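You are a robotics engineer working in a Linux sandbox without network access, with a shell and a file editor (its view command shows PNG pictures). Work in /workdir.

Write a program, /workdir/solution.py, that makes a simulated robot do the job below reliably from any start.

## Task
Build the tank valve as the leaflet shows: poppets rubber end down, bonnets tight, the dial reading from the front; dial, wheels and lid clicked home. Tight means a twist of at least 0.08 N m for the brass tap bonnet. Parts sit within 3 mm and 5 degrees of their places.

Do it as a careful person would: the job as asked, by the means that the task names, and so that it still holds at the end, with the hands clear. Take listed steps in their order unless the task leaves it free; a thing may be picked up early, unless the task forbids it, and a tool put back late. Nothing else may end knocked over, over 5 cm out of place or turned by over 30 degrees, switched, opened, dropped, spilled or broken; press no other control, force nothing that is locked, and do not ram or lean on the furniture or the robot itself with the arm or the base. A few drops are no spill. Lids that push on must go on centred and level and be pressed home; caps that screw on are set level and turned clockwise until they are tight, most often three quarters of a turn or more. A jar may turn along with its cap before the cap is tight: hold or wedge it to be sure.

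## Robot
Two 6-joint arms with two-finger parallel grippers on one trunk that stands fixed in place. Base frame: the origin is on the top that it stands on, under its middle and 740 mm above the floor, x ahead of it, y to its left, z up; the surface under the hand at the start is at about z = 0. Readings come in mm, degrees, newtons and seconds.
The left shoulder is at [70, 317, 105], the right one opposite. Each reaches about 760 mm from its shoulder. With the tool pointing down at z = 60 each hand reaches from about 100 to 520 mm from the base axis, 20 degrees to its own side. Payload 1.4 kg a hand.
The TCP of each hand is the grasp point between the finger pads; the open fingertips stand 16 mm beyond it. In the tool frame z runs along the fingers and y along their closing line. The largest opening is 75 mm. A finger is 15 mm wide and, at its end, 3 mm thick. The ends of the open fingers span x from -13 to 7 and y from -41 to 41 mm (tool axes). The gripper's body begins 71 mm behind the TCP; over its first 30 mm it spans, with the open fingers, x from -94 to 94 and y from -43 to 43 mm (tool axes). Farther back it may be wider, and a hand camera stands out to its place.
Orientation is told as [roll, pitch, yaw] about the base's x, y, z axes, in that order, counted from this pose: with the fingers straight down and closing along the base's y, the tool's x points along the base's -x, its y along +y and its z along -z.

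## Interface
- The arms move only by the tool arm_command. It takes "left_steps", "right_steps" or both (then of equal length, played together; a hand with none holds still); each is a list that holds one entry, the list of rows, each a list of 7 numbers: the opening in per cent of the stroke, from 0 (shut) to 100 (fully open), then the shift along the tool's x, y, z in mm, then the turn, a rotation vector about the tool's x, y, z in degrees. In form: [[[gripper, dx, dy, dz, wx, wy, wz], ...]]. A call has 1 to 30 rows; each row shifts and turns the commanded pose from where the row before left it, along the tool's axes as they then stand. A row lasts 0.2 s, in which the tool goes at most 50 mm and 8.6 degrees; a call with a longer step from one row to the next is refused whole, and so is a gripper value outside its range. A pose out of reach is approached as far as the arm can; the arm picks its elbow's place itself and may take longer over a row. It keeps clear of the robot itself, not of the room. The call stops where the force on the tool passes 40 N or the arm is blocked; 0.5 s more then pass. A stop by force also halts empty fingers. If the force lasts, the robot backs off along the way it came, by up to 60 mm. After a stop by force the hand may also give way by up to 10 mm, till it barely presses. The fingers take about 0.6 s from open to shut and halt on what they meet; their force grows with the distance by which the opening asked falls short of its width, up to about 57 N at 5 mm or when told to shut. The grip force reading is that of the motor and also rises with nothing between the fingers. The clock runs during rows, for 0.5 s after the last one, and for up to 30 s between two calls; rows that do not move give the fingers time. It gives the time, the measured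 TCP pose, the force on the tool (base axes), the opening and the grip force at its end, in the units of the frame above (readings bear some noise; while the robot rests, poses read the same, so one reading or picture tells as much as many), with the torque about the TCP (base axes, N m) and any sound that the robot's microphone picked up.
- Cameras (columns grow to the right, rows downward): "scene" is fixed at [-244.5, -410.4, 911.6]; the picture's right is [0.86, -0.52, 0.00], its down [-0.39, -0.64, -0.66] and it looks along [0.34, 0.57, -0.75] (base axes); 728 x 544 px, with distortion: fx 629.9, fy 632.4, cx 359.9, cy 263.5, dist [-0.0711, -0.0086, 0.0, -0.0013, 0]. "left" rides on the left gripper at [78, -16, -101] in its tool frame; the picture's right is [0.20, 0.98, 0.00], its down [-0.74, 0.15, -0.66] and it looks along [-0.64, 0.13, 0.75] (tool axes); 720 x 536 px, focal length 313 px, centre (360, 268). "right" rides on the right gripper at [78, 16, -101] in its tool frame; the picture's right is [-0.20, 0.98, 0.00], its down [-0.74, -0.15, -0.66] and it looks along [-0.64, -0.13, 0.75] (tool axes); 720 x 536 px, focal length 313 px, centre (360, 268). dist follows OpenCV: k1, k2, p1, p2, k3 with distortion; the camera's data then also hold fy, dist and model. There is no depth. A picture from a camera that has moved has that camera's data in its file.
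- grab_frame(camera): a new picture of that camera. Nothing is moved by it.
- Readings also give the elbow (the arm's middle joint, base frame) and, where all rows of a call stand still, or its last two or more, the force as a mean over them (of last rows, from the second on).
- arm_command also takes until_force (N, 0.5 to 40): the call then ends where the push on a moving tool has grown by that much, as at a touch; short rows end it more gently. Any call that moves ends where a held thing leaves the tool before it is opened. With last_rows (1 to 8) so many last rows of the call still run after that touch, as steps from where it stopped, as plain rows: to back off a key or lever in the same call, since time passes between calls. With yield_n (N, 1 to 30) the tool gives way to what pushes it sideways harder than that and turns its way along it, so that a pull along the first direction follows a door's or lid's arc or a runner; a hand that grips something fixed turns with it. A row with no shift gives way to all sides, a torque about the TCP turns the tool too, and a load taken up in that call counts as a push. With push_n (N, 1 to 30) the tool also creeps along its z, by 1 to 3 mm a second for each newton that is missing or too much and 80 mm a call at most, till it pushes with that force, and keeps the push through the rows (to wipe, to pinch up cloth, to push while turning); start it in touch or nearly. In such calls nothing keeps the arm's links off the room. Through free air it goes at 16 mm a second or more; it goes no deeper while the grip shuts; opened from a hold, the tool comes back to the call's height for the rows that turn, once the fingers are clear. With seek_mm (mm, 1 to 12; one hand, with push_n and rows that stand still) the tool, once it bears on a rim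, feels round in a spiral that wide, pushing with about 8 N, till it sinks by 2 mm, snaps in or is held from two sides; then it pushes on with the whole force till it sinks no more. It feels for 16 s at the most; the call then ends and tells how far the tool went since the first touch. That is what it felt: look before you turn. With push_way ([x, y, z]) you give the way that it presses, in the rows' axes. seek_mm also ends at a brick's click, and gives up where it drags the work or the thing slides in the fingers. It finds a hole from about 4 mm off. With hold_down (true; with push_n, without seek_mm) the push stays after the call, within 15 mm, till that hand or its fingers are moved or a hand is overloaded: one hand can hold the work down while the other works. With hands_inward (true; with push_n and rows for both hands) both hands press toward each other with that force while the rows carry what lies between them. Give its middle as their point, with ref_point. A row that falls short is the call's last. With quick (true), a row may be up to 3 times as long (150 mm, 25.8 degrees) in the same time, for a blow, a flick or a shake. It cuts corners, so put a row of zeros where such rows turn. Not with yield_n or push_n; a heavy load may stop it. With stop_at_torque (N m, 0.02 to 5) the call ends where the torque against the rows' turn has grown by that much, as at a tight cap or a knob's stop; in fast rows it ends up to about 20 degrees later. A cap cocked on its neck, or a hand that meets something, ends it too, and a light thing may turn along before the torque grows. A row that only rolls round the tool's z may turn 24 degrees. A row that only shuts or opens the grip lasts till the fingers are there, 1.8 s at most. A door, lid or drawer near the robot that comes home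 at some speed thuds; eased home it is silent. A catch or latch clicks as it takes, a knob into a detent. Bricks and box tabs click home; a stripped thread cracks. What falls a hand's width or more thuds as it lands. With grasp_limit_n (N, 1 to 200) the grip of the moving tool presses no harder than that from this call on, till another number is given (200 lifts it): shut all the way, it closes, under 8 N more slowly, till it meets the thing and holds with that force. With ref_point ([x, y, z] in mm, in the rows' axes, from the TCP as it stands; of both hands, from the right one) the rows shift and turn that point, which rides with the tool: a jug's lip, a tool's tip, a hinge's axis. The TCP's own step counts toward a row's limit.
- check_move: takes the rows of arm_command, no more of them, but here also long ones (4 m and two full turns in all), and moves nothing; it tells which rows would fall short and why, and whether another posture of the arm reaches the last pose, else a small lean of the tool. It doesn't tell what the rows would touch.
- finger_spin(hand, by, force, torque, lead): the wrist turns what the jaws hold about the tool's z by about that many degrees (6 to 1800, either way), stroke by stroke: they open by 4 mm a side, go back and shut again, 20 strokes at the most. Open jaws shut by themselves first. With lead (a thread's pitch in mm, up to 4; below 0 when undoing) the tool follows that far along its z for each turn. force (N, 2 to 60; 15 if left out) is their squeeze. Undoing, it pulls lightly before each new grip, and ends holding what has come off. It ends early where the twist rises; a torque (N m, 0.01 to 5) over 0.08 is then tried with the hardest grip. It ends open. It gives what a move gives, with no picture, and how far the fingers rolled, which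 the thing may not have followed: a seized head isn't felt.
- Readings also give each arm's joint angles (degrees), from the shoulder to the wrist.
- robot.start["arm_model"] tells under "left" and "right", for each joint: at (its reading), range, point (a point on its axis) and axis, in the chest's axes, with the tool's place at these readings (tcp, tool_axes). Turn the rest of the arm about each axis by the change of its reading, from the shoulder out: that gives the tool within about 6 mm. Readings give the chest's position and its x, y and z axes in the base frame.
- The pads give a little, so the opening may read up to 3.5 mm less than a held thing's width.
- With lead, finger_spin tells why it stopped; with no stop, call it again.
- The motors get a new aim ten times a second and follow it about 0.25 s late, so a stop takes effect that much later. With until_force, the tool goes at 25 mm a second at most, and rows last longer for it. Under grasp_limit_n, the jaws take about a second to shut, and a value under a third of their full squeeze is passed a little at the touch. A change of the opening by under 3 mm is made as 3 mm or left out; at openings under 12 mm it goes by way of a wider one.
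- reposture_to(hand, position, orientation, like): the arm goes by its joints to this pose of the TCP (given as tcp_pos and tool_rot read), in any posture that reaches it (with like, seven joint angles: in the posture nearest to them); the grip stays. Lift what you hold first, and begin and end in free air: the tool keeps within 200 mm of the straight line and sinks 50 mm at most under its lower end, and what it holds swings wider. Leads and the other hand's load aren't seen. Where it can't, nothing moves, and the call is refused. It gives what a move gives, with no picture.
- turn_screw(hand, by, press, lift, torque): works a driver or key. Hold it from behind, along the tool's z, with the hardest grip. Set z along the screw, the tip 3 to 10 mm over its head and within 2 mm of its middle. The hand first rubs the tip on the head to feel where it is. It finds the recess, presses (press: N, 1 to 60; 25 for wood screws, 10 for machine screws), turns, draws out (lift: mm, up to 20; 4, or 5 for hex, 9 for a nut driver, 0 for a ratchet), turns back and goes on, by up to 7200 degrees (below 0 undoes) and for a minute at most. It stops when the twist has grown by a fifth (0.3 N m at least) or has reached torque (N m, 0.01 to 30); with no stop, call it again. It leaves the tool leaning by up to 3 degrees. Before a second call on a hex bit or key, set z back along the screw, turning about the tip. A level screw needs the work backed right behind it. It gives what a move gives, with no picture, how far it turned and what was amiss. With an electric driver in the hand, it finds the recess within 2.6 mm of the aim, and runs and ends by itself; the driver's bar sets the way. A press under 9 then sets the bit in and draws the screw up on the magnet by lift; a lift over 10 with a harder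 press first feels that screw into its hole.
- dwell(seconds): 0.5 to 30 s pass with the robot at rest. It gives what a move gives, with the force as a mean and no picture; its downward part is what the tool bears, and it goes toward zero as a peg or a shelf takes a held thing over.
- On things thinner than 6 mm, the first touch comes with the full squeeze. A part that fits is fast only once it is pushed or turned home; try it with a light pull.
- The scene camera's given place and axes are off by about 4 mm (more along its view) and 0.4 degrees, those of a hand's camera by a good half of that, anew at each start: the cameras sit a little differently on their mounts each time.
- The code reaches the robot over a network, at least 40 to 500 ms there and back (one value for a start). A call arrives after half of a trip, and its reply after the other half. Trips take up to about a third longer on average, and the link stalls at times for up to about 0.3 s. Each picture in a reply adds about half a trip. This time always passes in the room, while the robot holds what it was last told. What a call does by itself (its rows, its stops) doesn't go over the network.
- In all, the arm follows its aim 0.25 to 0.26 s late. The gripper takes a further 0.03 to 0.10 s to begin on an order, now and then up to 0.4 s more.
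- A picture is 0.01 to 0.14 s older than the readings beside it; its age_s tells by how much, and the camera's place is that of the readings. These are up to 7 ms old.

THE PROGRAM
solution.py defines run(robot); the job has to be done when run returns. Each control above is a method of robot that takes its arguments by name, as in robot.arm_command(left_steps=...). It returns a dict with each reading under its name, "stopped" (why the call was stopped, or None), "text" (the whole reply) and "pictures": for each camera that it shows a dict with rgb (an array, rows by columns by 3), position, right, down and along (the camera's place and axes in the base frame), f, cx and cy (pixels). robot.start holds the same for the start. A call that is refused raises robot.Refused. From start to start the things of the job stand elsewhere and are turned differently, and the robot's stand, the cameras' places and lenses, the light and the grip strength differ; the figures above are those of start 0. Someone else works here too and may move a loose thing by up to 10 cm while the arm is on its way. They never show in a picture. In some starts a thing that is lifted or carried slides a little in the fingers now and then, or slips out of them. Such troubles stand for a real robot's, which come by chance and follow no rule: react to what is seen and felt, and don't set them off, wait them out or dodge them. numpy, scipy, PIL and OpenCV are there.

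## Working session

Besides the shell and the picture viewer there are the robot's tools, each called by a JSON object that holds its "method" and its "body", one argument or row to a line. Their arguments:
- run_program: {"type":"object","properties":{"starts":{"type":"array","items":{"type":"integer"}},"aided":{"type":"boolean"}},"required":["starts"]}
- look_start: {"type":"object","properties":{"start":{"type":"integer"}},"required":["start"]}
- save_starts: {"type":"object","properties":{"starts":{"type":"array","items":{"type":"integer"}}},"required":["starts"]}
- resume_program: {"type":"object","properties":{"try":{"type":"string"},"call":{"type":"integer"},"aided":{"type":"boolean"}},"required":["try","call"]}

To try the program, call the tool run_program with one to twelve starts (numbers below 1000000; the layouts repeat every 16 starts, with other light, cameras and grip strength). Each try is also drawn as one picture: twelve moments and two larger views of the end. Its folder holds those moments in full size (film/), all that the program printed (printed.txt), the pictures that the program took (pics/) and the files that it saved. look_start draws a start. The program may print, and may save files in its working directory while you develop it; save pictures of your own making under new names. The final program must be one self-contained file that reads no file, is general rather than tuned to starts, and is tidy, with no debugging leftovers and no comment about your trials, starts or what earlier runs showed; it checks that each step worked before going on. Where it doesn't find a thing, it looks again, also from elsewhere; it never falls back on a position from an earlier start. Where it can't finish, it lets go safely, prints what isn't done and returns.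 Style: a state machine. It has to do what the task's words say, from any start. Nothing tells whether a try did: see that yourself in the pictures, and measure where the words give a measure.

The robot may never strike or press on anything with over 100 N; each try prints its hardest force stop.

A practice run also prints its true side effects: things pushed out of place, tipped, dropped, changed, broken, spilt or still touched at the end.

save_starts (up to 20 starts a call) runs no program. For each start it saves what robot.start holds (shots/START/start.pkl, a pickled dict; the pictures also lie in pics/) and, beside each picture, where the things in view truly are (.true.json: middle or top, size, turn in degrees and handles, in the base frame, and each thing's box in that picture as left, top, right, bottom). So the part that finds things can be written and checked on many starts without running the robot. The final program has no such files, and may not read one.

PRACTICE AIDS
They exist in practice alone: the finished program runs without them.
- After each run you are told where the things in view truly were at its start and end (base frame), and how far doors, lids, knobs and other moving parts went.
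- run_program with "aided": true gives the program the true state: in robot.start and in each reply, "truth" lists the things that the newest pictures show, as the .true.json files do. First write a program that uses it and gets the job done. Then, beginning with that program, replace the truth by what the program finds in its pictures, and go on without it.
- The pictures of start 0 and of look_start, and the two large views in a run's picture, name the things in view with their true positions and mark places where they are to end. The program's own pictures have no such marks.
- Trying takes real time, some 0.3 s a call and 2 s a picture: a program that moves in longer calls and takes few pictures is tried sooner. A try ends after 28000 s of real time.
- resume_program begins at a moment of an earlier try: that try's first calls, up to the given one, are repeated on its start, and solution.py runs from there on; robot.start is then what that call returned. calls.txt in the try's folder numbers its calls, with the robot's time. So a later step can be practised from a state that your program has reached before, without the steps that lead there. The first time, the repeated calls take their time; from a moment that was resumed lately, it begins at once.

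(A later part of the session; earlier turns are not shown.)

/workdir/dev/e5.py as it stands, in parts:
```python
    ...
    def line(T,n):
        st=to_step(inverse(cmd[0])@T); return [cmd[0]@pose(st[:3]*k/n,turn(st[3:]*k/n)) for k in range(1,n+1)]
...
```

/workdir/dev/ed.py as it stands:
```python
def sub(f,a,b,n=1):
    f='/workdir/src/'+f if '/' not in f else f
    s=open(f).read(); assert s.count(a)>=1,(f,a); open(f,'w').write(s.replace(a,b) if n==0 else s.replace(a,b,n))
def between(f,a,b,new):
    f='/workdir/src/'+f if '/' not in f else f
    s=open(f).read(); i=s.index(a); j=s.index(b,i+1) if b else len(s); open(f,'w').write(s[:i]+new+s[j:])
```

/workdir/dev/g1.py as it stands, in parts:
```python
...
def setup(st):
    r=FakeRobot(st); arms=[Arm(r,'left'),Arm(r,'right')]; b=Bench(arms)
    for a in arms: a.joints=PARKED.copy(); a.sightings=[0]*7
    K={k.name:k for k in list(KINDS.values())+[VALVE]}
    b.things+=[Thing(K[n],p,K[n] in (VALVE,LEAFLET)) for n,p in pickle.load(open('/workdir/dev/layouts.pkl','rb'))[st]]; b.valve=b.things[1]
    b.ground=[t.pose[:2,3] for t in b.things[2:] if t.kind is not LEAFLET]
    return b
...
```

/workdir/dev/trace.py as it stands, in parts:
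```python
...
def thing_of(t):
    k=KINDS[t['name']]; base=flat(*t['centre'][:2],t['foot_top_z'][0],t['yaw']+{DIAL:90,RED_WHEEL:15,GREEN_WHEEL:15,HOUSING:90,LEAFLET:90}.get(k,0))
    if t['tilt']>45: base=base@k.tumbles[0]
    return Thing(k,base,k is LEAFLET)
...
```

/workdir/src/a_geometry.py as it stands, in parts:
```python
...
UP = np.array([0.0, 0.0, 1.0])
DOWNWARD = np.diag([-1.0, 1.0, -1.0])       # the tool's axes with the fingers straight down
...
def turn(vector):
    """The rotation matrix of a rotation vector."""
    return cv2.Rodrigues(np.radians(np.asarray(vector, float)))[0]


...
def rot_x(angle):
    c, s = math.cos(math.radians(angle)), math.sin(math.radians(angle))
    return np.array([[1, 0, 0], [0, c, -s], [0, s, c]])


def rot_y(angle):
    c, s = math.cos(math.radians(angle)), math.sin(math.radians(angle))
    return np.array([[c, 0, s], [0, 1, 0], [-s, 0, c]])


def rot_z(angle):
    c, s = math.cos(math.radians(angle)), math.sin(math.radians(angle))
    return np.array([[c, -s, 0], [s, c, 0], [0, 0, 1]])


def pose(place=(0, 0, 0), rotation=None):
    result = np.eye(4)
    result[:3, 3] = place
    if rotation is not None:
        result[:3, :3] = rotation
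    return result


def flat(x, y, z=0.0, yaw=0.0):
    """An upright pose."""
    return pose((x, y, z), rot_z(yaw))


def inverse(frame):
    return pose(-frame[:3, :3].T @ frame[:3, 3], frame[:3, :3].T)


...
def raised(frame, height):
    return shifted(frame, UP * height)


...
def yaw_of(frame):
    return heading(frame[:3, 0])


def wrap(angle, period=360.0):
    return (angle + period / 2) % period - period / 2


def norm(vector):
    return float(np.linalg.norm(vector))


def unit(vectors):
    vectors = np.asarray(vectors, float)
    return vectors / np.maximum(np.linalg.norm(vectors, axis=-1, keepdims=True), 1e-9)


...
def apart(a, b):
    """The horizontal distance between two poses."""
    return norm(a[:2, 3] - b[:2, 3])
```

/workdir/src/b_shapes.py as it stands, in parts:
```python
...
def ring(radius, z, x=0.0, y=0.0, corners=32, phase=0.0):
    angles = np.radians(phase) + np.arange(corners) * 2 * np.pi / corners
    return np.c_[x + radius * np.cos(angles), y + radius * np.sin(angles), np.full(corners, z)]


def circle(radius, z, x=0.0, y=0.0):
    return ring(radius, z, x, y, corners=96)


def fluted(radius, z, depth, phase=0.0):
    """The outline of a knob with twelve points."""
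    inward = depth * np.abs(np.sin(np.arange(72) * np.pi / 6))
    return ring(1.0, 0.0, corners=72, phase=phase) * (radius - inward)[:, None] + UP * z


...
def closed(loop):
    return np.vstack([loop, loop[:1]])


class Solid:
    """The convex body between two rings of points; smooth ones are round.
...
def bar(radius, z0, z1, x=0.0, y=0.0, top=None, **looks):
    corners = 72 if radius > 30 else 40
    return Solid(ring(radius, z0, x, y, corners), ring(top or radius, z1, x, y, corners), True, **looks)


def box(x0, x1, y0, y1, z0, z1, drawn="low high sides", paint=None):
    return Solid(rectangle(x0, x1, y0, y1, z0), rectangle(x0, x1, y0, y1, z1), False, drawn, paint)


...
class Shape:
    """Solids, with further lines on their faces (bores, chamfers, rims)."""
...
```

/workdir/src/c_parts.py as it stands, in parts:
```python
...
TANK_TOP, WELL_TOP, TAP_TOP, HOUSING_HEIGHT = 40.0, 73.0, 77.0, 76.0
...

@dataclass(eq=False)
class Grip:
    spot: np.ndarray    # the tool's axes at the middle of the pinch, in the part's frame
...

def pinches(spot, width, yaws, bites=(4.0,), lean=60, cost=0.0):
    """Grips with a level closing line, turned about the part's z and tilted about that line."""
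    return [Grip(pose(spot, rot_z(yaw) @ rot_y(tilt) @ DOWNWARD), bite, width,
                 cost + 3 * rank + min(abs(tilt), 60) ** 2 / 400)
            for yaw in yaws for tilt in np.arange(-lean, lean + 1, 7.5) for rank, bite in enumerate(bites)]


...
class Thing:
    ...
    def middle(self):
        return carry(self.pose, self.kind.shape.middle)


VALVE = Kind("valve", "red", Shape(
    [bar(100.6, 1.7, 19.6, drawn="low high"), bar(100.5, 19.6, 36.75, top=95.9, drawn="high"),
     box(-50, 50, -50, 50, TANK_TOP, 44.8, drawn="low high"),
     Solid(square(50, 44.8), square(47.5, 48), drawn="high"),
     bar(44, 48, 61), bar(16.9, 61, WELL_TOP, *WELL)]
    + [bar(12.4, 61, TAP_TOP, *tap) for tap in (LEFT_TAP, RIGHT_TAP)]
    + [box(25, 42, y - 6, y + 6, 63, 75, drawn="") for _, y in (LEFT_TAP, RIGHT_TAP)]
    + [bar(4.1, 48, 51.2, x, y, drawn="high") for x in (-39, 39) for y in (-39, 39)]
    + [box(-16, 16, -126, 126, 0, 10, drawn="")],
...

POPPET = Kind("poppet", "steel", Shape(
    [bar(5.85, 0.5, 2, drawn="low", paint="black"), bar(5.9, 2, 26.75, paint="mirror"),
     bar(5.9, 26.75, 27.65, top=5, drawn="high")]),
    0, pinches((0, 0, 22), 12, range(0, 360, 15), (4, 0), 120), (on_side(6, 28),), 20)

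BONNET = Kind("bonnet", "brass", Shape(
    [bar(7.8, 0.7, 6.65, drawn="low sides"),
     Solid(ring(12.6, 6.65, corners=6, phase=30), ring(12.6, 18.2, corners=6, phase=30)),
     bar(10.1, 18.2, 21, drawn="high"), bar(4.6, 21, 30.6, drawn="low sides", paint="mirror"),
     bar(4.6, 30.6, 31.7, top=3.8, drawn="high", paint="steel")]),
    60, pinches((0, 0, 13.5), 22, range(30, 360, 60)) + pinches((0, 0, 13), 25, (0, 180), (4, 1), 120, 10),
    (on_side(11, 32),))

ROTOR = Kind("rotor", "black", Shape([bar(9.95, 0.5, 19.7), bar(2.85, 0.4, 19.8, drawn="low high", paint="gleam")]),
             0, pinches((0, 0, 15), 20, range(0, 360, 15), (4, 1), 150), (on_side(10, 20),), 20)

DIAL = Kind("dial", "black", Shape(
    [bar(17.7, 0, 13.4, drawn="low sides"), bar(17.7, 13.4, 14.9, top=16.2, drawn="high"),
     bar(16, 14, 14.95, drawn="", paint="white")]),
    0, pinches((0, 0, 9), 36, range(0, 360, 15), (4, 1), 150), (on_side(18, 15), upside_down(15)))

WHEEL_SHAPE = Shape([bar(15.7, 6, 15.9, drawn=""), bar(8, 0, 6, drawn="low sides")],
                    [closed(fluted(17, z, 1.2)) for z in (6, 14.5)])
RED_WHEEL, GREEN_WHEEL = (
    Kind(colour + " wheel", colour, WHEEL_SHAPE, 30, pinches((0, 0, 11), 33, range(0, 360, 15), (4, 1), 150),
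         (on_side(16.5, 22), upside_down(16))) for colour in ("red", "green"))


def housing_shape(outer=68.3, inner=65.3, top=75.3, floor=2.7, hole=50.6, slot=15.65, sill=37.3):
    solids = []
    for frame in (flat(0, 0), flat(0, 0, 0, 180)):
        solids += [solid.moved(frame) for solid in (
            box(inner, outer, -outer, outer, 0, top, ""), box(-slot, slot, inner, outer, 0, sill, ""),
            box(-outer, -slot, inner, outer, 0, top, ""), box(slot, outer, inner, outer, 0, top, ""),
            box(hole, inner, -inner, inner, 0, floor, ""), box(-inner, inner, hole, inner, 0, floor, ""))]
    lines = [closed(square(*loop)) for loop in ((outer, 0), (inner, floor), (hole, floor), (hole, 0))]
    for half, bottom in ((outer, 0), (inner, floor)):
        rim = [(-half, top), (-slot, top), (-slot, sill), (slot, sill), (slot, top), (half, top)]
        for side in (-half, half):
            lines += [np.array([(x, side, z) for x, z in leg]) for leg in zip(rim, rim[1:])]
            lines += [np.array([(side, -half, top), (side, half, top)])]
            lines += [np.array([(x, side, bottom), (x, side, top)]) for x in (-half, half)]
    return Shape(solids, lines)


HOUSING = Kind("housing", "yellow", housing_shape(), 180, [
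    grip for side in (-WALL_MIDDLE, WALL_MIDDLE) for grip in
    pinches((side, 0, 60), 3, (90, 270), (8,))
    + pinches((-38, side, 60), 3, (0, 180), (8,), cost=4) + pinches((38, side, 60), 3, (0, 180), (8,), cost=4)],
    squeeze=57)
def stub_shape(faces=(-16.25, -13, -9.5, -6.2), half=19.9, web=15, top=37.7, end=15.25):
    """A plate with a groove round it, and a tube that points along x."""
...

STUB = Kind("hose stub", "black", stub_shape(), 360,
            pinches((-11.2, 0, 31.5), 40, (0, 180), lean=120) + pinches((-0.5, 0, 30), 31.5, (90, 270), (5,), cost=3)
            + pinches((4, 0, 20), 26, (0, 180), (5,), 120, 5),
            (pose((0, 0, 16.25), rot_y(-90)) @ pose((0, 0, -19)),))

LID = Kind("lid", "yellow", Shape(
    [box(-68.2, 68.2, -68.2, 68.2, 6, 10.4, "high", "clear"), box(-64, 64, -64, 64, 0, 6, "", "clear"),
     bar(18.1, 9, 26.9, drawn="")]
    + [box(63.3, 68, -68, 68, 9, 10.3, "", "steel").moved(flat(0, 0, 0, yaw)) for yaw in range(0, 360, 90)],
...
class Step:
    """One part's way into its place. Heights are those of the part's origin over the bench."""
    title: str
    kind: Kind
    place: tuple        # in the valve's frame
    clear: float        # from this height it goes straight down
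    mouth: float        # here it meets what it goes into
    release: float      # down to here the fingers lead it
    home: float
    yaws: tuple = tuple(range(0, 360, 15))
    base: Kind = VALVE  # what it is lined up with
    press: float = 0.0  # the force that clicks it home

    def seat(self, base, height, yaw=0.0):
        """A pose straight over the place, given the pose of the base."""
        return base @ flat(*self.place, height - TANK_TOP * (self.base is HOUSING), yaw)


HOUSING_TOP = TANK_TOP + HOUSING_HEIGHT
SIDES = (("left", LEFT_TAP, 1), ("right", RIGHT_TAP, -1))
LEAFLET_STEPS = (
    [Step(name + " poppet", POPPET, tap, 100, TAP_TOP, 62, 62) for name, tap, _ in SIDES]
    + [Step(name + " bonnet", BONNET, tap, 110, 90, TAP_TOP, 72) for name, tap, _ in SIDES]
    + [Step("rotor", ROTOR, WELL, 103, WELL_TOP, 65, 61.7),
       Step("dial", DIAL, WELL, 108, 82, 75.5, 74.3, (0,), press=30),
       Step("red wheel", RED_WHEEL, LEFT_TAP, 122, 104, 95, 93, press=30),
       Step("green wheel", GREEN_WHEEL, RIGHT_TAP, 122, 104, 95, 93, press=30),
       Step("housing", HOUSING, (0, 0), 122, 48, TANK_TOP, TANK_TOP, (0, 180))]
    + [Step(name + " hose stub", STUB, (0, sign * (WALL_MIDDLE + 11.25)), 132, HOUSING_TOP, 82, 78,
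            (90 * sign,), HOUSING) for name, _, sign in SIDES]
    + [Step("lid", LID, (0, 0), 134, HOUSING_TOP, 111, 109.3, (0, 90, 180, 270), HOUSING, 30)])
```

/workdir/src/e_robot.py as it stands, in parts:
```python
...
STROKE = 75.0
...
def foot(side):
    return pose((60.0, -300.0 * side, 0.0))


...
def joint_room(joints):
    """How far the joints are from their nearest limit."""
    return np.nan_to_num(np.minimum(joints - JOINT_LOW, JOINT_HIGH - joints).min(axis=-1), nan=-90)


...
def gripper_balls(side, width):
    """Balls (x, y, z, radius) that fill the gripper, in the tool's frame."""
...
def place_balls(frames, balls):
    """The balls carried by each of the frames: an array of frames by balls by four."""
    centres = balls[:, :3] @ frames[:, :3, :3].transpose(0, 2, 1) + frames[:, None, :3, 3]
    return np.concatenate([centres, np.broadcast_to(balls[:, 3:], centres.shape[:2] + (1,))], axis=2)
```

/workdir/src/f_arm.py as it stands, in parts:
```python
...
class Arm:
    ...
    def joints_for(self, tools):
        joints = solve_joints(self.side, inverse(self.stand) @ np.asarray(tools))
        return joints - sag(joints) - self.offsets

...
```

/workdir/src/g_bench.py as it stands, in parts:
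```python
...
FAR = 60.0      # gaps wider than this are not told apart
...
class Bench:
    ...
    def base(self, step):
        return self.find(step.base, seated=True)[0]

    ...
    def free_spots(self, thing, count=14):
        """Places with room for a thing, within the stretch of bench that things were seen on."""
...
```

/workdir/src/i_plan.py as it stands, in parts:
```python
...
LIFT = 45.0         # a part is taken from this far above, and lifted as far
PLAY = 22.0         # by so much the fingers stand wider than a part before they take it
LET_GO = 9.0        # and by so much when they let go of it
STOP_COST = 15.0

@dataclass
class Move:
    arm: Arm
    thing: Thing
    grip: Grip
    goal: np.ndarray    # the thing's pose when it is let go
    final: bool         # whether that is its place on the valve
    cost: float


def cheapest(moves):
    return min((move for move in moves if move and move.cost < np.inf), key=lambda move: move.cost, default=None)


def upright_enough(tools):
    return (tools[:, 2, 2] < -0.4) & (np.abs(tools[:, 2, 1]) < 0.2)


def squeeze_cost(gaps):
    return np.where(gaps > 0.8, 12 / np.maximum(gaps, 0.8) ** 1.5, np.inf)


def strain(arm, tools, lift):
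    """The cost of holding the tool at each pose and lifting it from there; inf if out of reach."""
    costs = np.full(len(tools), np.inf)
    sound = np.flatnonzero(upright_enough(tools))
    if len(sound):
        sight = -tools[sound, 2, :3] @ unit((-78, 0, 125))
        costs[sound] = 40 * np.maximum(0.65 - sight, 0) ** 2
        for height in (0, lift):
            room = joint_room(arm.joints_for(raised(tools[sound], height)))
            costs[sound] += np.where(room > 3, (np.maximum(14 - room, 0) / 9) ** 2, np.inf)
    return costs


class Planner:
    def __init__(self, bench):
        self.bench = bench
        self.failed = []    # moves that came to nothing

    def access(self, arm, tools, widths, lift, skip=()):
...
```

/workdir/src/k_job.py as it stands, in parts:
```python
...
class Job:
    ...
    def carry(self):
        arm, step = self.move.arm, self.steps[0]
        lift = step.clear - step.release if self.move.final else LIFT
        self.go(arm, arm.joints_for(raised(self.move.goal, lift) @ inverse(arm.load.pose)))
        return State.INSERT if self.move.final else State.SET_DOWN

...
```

View /workdir/v/a.png

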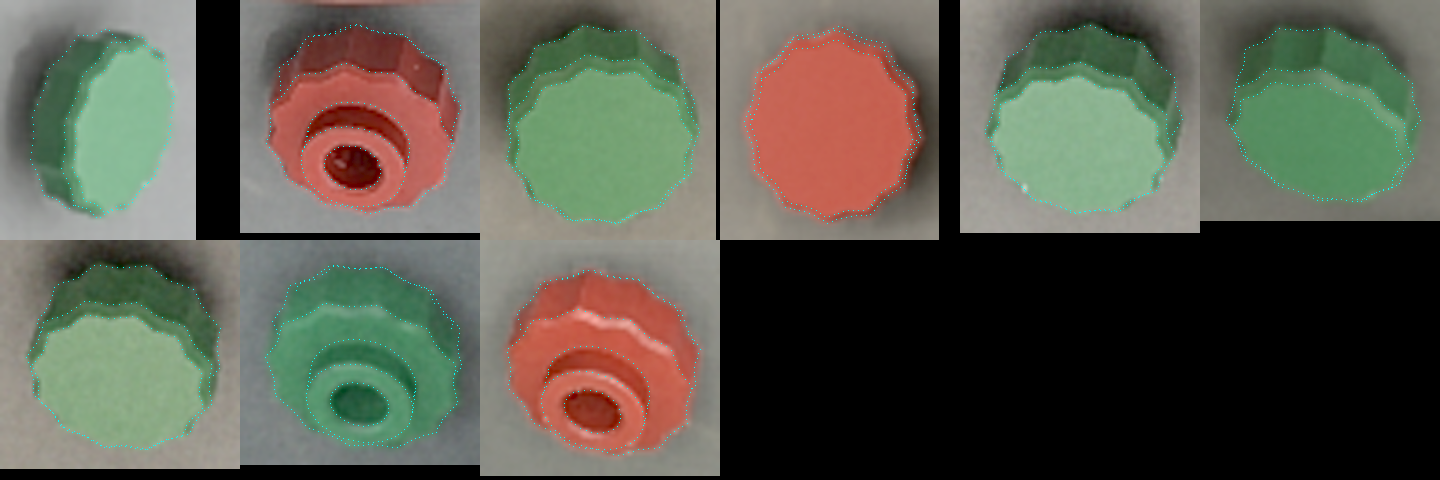

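```bash
cd /workdir && cp -r src bak/src_017 && cd dev && cat > /tmp/e1.py <<'E'
from ed import *
f='c_parts.py'
between(f,'def pinches(','@dataclass(eq=False)\nclass Thing','''def pinches(spot, width, yaws=(0, 90, 180, 270), bites=(4.0,), lean=60, cost=0.0, roll=0):
    """Grips at a spot, turned about the part's z and tilted about their closing line."""
    return [Grip(pose(spot, rot_x(roll) @ rot_z(yaw) @ rot_y(tilt) @ DOWNWARD), bite, width,
                 cost + 3 * rank + min(abs(tilt), 60) ** 2 / 400)
            for yaw in yaws for tilt in np.arange(-lean, lean + 1, 7.5) for rank, bite in enumerate(bites)]


def lying(shape, rotation):
    """The pose of a turned shape that touches the bench, with its middle over the origin."""
    x, y, _ = rotation @ shape.middle
    return pose((-x, -y, -(shape.corners @ rotation[2]).min()), rotation)


ON_SIDE, UPSIDE_DOWN = rot_y(90), rot_y(180)


@dataclass(eq=False)
class Kind:
    name: str
    paint: str
    shape: Shape
    period: float = 360.0       # its outline repeats after this turn about its z; 0 if it is round
    grips: list = field(default_factory=list)
    tumbles: tuple = ()         # how else than upright it can lie on the bench
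    squeeze: float = 30.0
    two_ended: bool = False     # whether it is the same upside down

    def __post_init__(self):
        self.rests = [np.eye(4)] + [lying(self.shape, rotation) for rotation in self.tumbles]
        self.end_over_end = pose(UP * 2 * self.shape.middle[2], UPSIDE_DOWN)
        self.turns = np.array([flat(0, 0, 0, yaw) for yaw in np.arange(0, 360, self.period or 15)])
        if self.two_ended:
            self.turns = np.vstack([self.turns, self.turns @ self.end_over_end])


''')
sub(f,'''        return carry(self.pose, self.kind.shape.middle)
''','''        return carry(self.pose, self.kind.shape.middle)

    @property
    def upright(self):
        return self.pose[2, 2] > 0.85

    @property
    def turns(self):
        """The changes of its frame that make no difference. An upright dial shows which way it faces."""
        return self.kind.turns[:1] if self.kind is DIAL and self.upright else self.kind.turns
''')
sub(f,'''     box(-50, 50, -50, 50, TANK_TOP, 44.8''','''     bar(88, 30, TANK_TOP, drawn=""), box(-50, 50, -50, 50, TANK_TOP, 44.8''')
between(f,'POPPET = Kind(','def housing_shape','''POPPET = Kind("poppet", "steel", Shape(
    [bar(5.85, 0.3, 2, drawn="low high", paint="black"), bar(5.9, 2, 26.75, drawn="sides", paint="mirror"),
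     bar(5.9, 26.75, 27.65, top=5, drawn="high"), bar(5.9, 26.7, 26.75, drawn="low", paint="mirror")]),
    0, pinches((0, 0, 22), 12, bites=(4, 1), lean=150) + pinches((0, 0, 25), 12, bites=(4, 1), lean=150, cost=2)
    + pinches((0, 0, 6), 12, bites=(4, 1), lean=180, cost=8), (ON_SIDE, UPSIDE_DOWN), 20)

BONNET = Kind("bonnet", "brass", Shape(
    [bar(7.8, 0.7, 6.65, drawn="low sides"),
     Solid(ring(12.6, 6.65, corners=6, phase=30), ring(12.6, 18.2, corners=6, phase=30)),
     bar(10.1, 18.2, 21, drawn="high"), bar(4.6, 21, 30.6, drawn="low sides", paint="mirror"),
     bar(4.6, 30.6, 31.7, top=3.8, drawn="high", paint="steel")]),
    60, pinches((0, 0, 13.5), 22, range(30, 360, 60)) + pinches((0, 0, 13), 25, (0, 180), (4, 1), 180, 10),
    (ON_SIDE,))

ROTOR = Kind("rotor", "black", Shape([bar(9.95, 0.3, 19.7), bar(2.85, 0.2, 19.8, drawn="low high", paint="gleam")]),
             0, pinches((0, 0, 15), 20, bites=(4, 1), lean=120), (ON_SIDE,), 20, two_ended=True)

DIAL = Kind("dial", "black", Shape(
    [bar(17.7, 0.1, 13.4, drawn="low sides"), bar(17.7, 13.4, 14.9, top=16.2, drawn="high"),
     bar(16, 14, 14.95, drawn="", paint="white")], [closed(circle(10.2, 0.1))]),
    0, pinches((0, 0, 9), 36, range(0, 360, 15), (4, 1)) + pinches((0, 0, 9), 36, (0, 180), (4, 1), 150)
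    + pinches((0, 0, 4), 36, (0, 180), (5, 3), 180, 4), (ON_SIDE, UPSIDE_DOWN))

WHEEL_SHAPE = Shape(
    [bar(15.75, 5.8, 14.3, drawn=""), bar(15.75, 14.3, 15.8, top=14.4, drawn=""), bar(9.2, 0.2, 5.8)],
    [closed(fluted(radius, z, 1.15, 15)) for radius, z in ((17, 5.8), (17, 14.3), (15.6, 15.85))]
    + [closed(circle(5.05, 0.2))])
RED_WHEEL, GREEN_WHEEL = (
    Kind(colour + " wheel", colour, WHEEL_SHAPE, 30, pinches((0, 0, 11), 33, bites=(4, 1), lean=150)
         + pinches((0, 0, 6), 33, (0, 180), (5, 3), 180, 6), (ON_SIDE, UPSIDE_DOWN)) for colour in ("red", "green"))


''')
between(f,'STUB = Kind(','LID = Kind','''STUB = Kind("hose stub", "black", stub_shape(), 360,
            pinches((-11.2, 0, 31.5), 40, (0, 180), lean=120) + pinches((-11.2, 0, 19), 40, (0, 180), (5, 2), 180, 6)
            + pinches((-0.5, 0, 30), 31.5, (90, 270), (5,), cost=3) + pinches((4, 0, 20), 26, (0, 180), (5,), 180, 5)
            + pinches((-0.5, 0, 22), 31.5, (90, 270), (4,), 180, 6)
            + pinches((-11.2, 0, 19), 38, (0, 180), (0, -8), 180, 8, roll=90),
            (ON_SIDE @ rot_z(180), ON_SIDE @ rot_z(71.7), ON_SIDE @ rot_z(-71.7), rot_y(167.3), ON_SIDE))

''')
sub(f,'''    yaws: tuple = tuple(range(0, 360, 15))
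    base: Kind = VALVE  # what it is lined up with
    press: float = 0.0  # the force that clicks it home

    def seat(self, base, height, yaw=0.0):
        """A pose straight over the place, given the pose of the base."""
        return base @ flat(*self.place, height - TANK_TOP * (self.base is HOUSING), yaw)
''','''    base: Kind = VALVE  # what it is lined up with
    yaw: float = 0.0
    press: float = 0.0  # the force that clicks it home

    def seat(self, base, height, like=None):
        """A pose straight over the place, given the pose of the base; as far as may be, turned like another."""
        seat = base @ flat(*self.place, height - TANK_TOP * (self.base is HOUSING), self.yaw)
        if like is None or self.kind is DIAL:
            return seat
        yaw = yaw_of(inverse(seat) @ like)
        return seat @ flat(0, 0, 0, yaw - wrap(yaw, self.kind.period) * (self.kind.period > 60 or 0) if self.kind.period > 60 else yaw)
''')
sub(f,'''yaw - wrap(yaw, self.kind.period) * (self.kind.period > 60 or 0) if self.kind.period > 60 else yaw)''','''yaw - wrap(yaw, self.kind.period) if self.kind.period >= 90 else yaw)''')
sub(f,'74.3, (0,), press=30','74.3, press=30')
sub(f,'TANK_TOP, TANK_TOP, (0, 180))','TANK_TOP, TANK_TOP)')
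sub(f,'(90 * sign,), HOUSING)','HOUSING, 90 * sign)')
sub(f,'109.3, (0, 90, 180, 270), HOUSING, 30)','109.3, HOUSING, press=30)')

f='i_plan.py'
between(f,'@dataclass\nclass Move',None,'''@dataclass
class Move:
    arm: Arm
    thing: Thing
    grip: Grip
    start: np.ndarray   # the thing's pose when it is taken, turned so as to suit the grip
    goal: np.ndarray    # and when it is let go
    final: bool         # whether that is its place on the valve
    cost: float


def cheapest(moves):
    return min((move for move in moves if move and move.cost < np.inf), key=lambda move: move.cost, default=None)


def upright_enough(tools):
    return (tools[:, 2, 2] < -0.4) & (np.abs(tools[:, 2, 1]) < 0.6)


def squeeze_cost(gaps):
    return np.where(gaps > 0.8, 12 / np.maximum(gaps, 0.8) ** 1.5, np.inf)


def strain(arm, tools, lift):
    """The cost of holding the tool at each pose and lifting it from there; inf if out of reach."""
    costs = np.full(len(tools), np.inf)
    sound = np.flatnonzero(upright_enough(tools))
    if len(sound):
        tools = tools[sound]
        sight = -tools[:, 2, :3] @ unit((-78, 0, 125))
        out = np.linalg.norm(tools[:, :2, 3] - foot(arm.side)[:2, 3], axis=1)
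        costs[sound] = 40 * np.maximum(0.65 - sight, 0) ** 2 + 50 * tools[:, 2, 1] ** 2 + (np.maximum(175 - out, 0) / 15) ** 2
        for height in (0, lift):
            room = joint_room(arm.joints_for(raised(tools, height)))
            costs[sound] += np.where(room > 3, (np.maximum(14 - room, 0) / 9) ** 2, np.inf)
    return costs


class Planner:
    def __init__(self, bench):
        self.bench = bench
        self.failed = []    # arms and poses of their tools that came to nothing

    def access(self, arm, poses, grips, play, lift, skip=()):
        """The cost of having a hand at a thing, by the thing's pose and the grip."""
        tools = (poses[:, None] @ np.array([grip.tool for grip in grips])).reshape(-1, 4, 4)
        widths = np.tile(np.minimum([grip.width + play for grip in grips], STROKE), len(poses))
        costs = strain(arm, tools, lift)
        for width in np.unique(widths[np.isfinite(costs)]):
            chosen = np.flatnonzero(np.isfinite(costs) & (widths == width))
            _, first, same = np.unique(tools[chosen].round(2).reshape(-1, 16) + 0.0, axis=0,
                                       return_index=True, return_inverse=True)
            gaps = np.full(len(first), FAR)
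            for height in (0, 0.3 * lift, lift):
                clear = np.flatnonzero(gaps > 0)
                for some in np.array_split(clear, len(clear) // 400 + 1) if len(clear) else ():
                    joints = arm.joints_for(raised(tools[chosen[first[some]]], height))
                    gaps[some] = np.minimum(gaps[some], np.minimum(*self.bench.room(arm, joints, width, skip, alone=True)))
            costs[chosen] += squeeze_cost(gaps[same.ravel()])
        for other, tool in self.failed:
            if other is arm:
                costs += 6 * np.exp(-np.sum(((tools - tool)[:, :3] / (0.6, 0.6, 0.6, 40)) ** 2, axis=(1, 2)))
        return costs.reshape(len(poses), -1)

    def picks(self, arm, thing):
        """The costs of taking a thing, by its turn and the grip."""
        grips = thing.kind.grips
        return self.access(arm, thing.pose @ thing.turns, grips, PLAY, LIFT) + [grip.cost for grip in grips]

    def move_to(self, thing, picks, goals, lift, final):
        """The best move of a thing to one of the goals, if there is any."""
        moves = []
        for arm, costs in zip(self.bench.arms, picks):
            usable = np.flatnonzero(costs.min(axis=0) < np.inf)
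            if len(usable):
                grips, costs = [thing.kind.grips[index] for index in usable], costs[:, usable]
                totals = self.access(arm, goals, grips, LET_GO, lift, [thing]) + costs.min(axis=0)
                goal, grip = np.unravel_index(totals.argmin(), totals.shape)
                moves.append(Move(arm, thing, grips[grip], thing.pose @ thing.turns[costs[:, grip].argmin()], goals[goal],
                                  final, totals.min() + apart(thing.pose, goals[goal]) / 200))
        return cheapest(moves)

    def stops(self, thing, rests):
        """Poses in which a thing could be put down, and the rest that each of them has."""
        found = [(flat(*spot, 0, yaw) @ rest, index) for spot in self.bench.free_spots(thing)
                 for index, rest in enumerate(rests) for yaw in range(0, 360, 30)]
        return np.array([stop for stop, _ in found]).reshape(-1, 4, 4), np.array([index for _, index in found], int)

    def holds(self, kind, stops, ways):
        """The rough costs of having a hand at a thing on the open bench, by arm, stop and grip."""
        own = np.array([grip.tool for grip in kind.grips])
        costs = np.full((len(self.bench.arms), len(stops), len(own)), np.inf)
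        for way in np.unique(ways):
            placed = place_balls(kind.rests[way] @ own, gripper_balls(1, 30))
            low = squeeze_cost((placed[..., 2] - placed[..., 3]).min(axis=1))
            usable = np.flatnonzero(np.isfinite(low) & upright_enough(kind.rests[way] @ own))
            tools = stops[ways == way, None] @ own[usable]
            for each, arm in zip(costs, self.bench.arms):
                each[np.ix_(ways == way, usable)] = low[usable] + strain(arm, tools.reshape(-1, 4, 4), LIFT).reshape(tools.shape[:2])
        return costs

    def stopover(self, thing, picks, goals, lift):
        """The best move to a free spot on the bench from which the thing gets to a goal, in some more moves."""
        kind, arms = thing.kind, self.bench.arms
        stops, ways = self.stops(thing, kind.rests[:1] if thing.upright else kind.rests)
        if not len(stops):
            return None
        holds = self.holds(kind, stops, ways)
        takes = holds + [grip.cost for grip in kind.grips]
        last = np.array([self.access(arm, goals, kind.grips, LET_GO, lift, [thing]).min(axis=0) for arm in arms])
        barred = np.where((ways > 0) & (kind is DIAL), np.inf, 0)
        values = STOP_COST + barred + (takes + last[:, None]).min(axis=(0, 2))
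        for _ in range(3):
            onward = (holds + values[:, None]).min(axis=1)
            values = np.minimum(values, STOP_COST + (takes + onward[:, None]).min(axis=(0, 2)))
        totals = (holds + np.min(picks, axis=1)[:, None]).min(axis=(0, 2)) + values
        moves = []
        for index in np.argsort(totals)[:min(30, np.isfinite(totals).sum())]:
            if any(move.cost < totals[index] + 6 for move in moves):
                break
            move = self.move_to(thing, picks, stops[index:index + 1], LIFT, False)
            if move:
                now, thing.pose = thing.pose, stops[index]
                again = np.min([self.picks(arm, thing) for arm in arms], axis=1)
                move.cost += STOP_COST + np.min(again + np.minimum(onward, last + barred[index]))
                thing.pose = now
                moves.append(move)
        return cheapest(moves)

    def put_down(self, move):
        """The best move that frees a hand of what it holds: to a free spot, or back to where it was."""
        arm, thing = move.arm, move.thing
        stops, ways = self.stops(thing, thing.kind.rests)
        stops, ways = np.vstack([stops, move.start[None]]), np.r_[ways, 1]
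        costs = (self.access(arm, stops, [move.grip], LET_GO, LIFT, [thing])[:, 0] + STOP_COST * (ways > 0)
                 + np.linalg.norm(stops[:, :2, 3] - arm.tool[:2, 3], axis=1) / 100)
        return Move(arm, thing, move.grip, move.start, stops[costs.argmin() if costs.min() < np.inf else -1], False, 0.0)

    def plan(self, step, things):
        """The best next move for a step, with one of the things that would do for it."""
        seat, lift = step.seat(self.bench.base(step).pose, step.release), step.clear - step.release
        goals = seat[None] if step.kind is DIAL else np.array([seat @ turn for turn in step.kind.turns if turn[2, 2] > 0])
        picks = {thing: [self.picks(arm, thing) for arm in self.bench.arms] for thing in things}
        direct = cheapest(self.move_to(thing, picks[thing], goals, lift, True)
                          for thing in things if thing.upright or thing.kind is not DIAL)
        if direct and direct.cost < 40:
            return direct
        return cheapest([direct] + [self.stopover(thing, picks[thing], goals, lift) for thing in things])

''')
for g in ('lib.py','trace.py'):
    sub('/workdir/dev/'+g,'RED_WHEEL:15,GREEN_WHEEL:15,','')
    sub('/workdir/dev/'+g,'k.tumbles[0]','k.rests[1]')
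E
python3 /tmp/e1.py 2>&1 || PYTHONPATH=/workdir/dev:$PYTHONPATH python3 /tmp/e1.py; cat mklay.py; grep -n "turns\b" ../src/*.py | head -30
```

```text
Traceback (most recent call last):
  File "/tmp/e1.py", line 1, in <module>
    from ed import *
ModuleNotFoundError: No module named 'ed'
from d0 import *
L={}
for st,d in enumerate(RUNS):
    V,fixed,T=load(d); 
    for t in truth(st):
        th=thing_of(t)
        if th.kind is not LEAFLET and not any(x.kind is th.kind and norm(x.middle-th.middle)<15 for x in T): T.append(th)
    L[st]=[(t.kind.name,t.pose) for t in fixed+T]; print(st,to_step(fixed[0].pose),to_step(fixed[1].pose),len(T))
pickle.dump(L,open('dev/layouts.pkl','wb'))
../src/b_shapes.py:59:        """The two lines along which a round side turns away from the eye."""
../src/c_parts.py:55:        self.turns = np.array([flat(0, 0, 0, yaw) for yaw in np.arange(0, 360, self.period or 15)])
../src/c_parts.py:57:            self.turns = np.vstack([self.turns, self.turns @ self.end_over_end])
../src/c_parts.py:76:    def turns(self):
../src/c_parts.py:78:        return self.kind.turns[:1] if self.kind is DIAL and self.upright else self.kind.turns
../src/f_arm.py:106:        """Command the poses, one a row. Returns why the robot stopped early, if it did."""
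../src/f_arm.py:122:        turns = np.einsum("nij,nij->n", tools[1:, :3, :3], tools[:-1, :3, :3])
../src/f_arm.py:124:                            np.degrees(np.arccos(np.clip((turns - 1) / 2, -1, 1))) / 7.5)
../src/f_arm.py:173:        """Screw down what is between the fingers. Returns whether the torque was reached."""
../src/h_find.py:72:    turns = np.arange(-180, 180, 0.5)
../src/h_find.py:73:    at = wrap(angles[shown] - turns[:, None])
../src/h_find.py:78:    return seen @ flat(0, 0, 0, turns[matches.argmax()]), float(matches.max())
../src/h_find.py:128:        turns = [thing.pose @ flat(0, 0, 0, yaw) for yaw in (range(0, kind.period, 6) if 0 < kind.period < 90 else [0])]
../src/h_find.py:132:            for _, start in search_shape(view, kind.shape, turns, np.outer(heights, UP), keep=2):
../src/h_spot.py:123:            turns = np.arange(0, period, min(15, 400 / kind.shape.radius, period / 4)) if period else [0]
../src/h_spot.py:124:            poses = [flat(*place, yaw) @ pose(-middle) @ rest for yaw in turns]
../src/h_spot.py:143:        """Add the missing things that the picture shows well. Returns those that it only hints at."""
../src/h_spot.py:177:        """Bring up to date the loose things that the picture shows well. Returns those that are gone."""
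../src/i_plan.py:78:        return self.access(arm, thing.pose @ thing.turns, grips, PLAY, LIFT) + [grip.cost for grip in grips]
../src/i_plan.py:89:                moves.append(Move(arm, thing, grips[grip], thing.pose @ thing.turns[costs[:, grip].argmin()], goals[goal],
../src/i_plan.py:152:        goals = seat[None] if step.kind is DIAL else np.array([seat @ turn for turn in step.kind.turns if turn[2, 2] > 0])
../src/k_job.py:3:# The job, as a state machine. Each state is a method that returns the next state.
../src/k_job.py:220:        """Look at the held part and at its base. Returns the part's pose at height zero over its place."""
```

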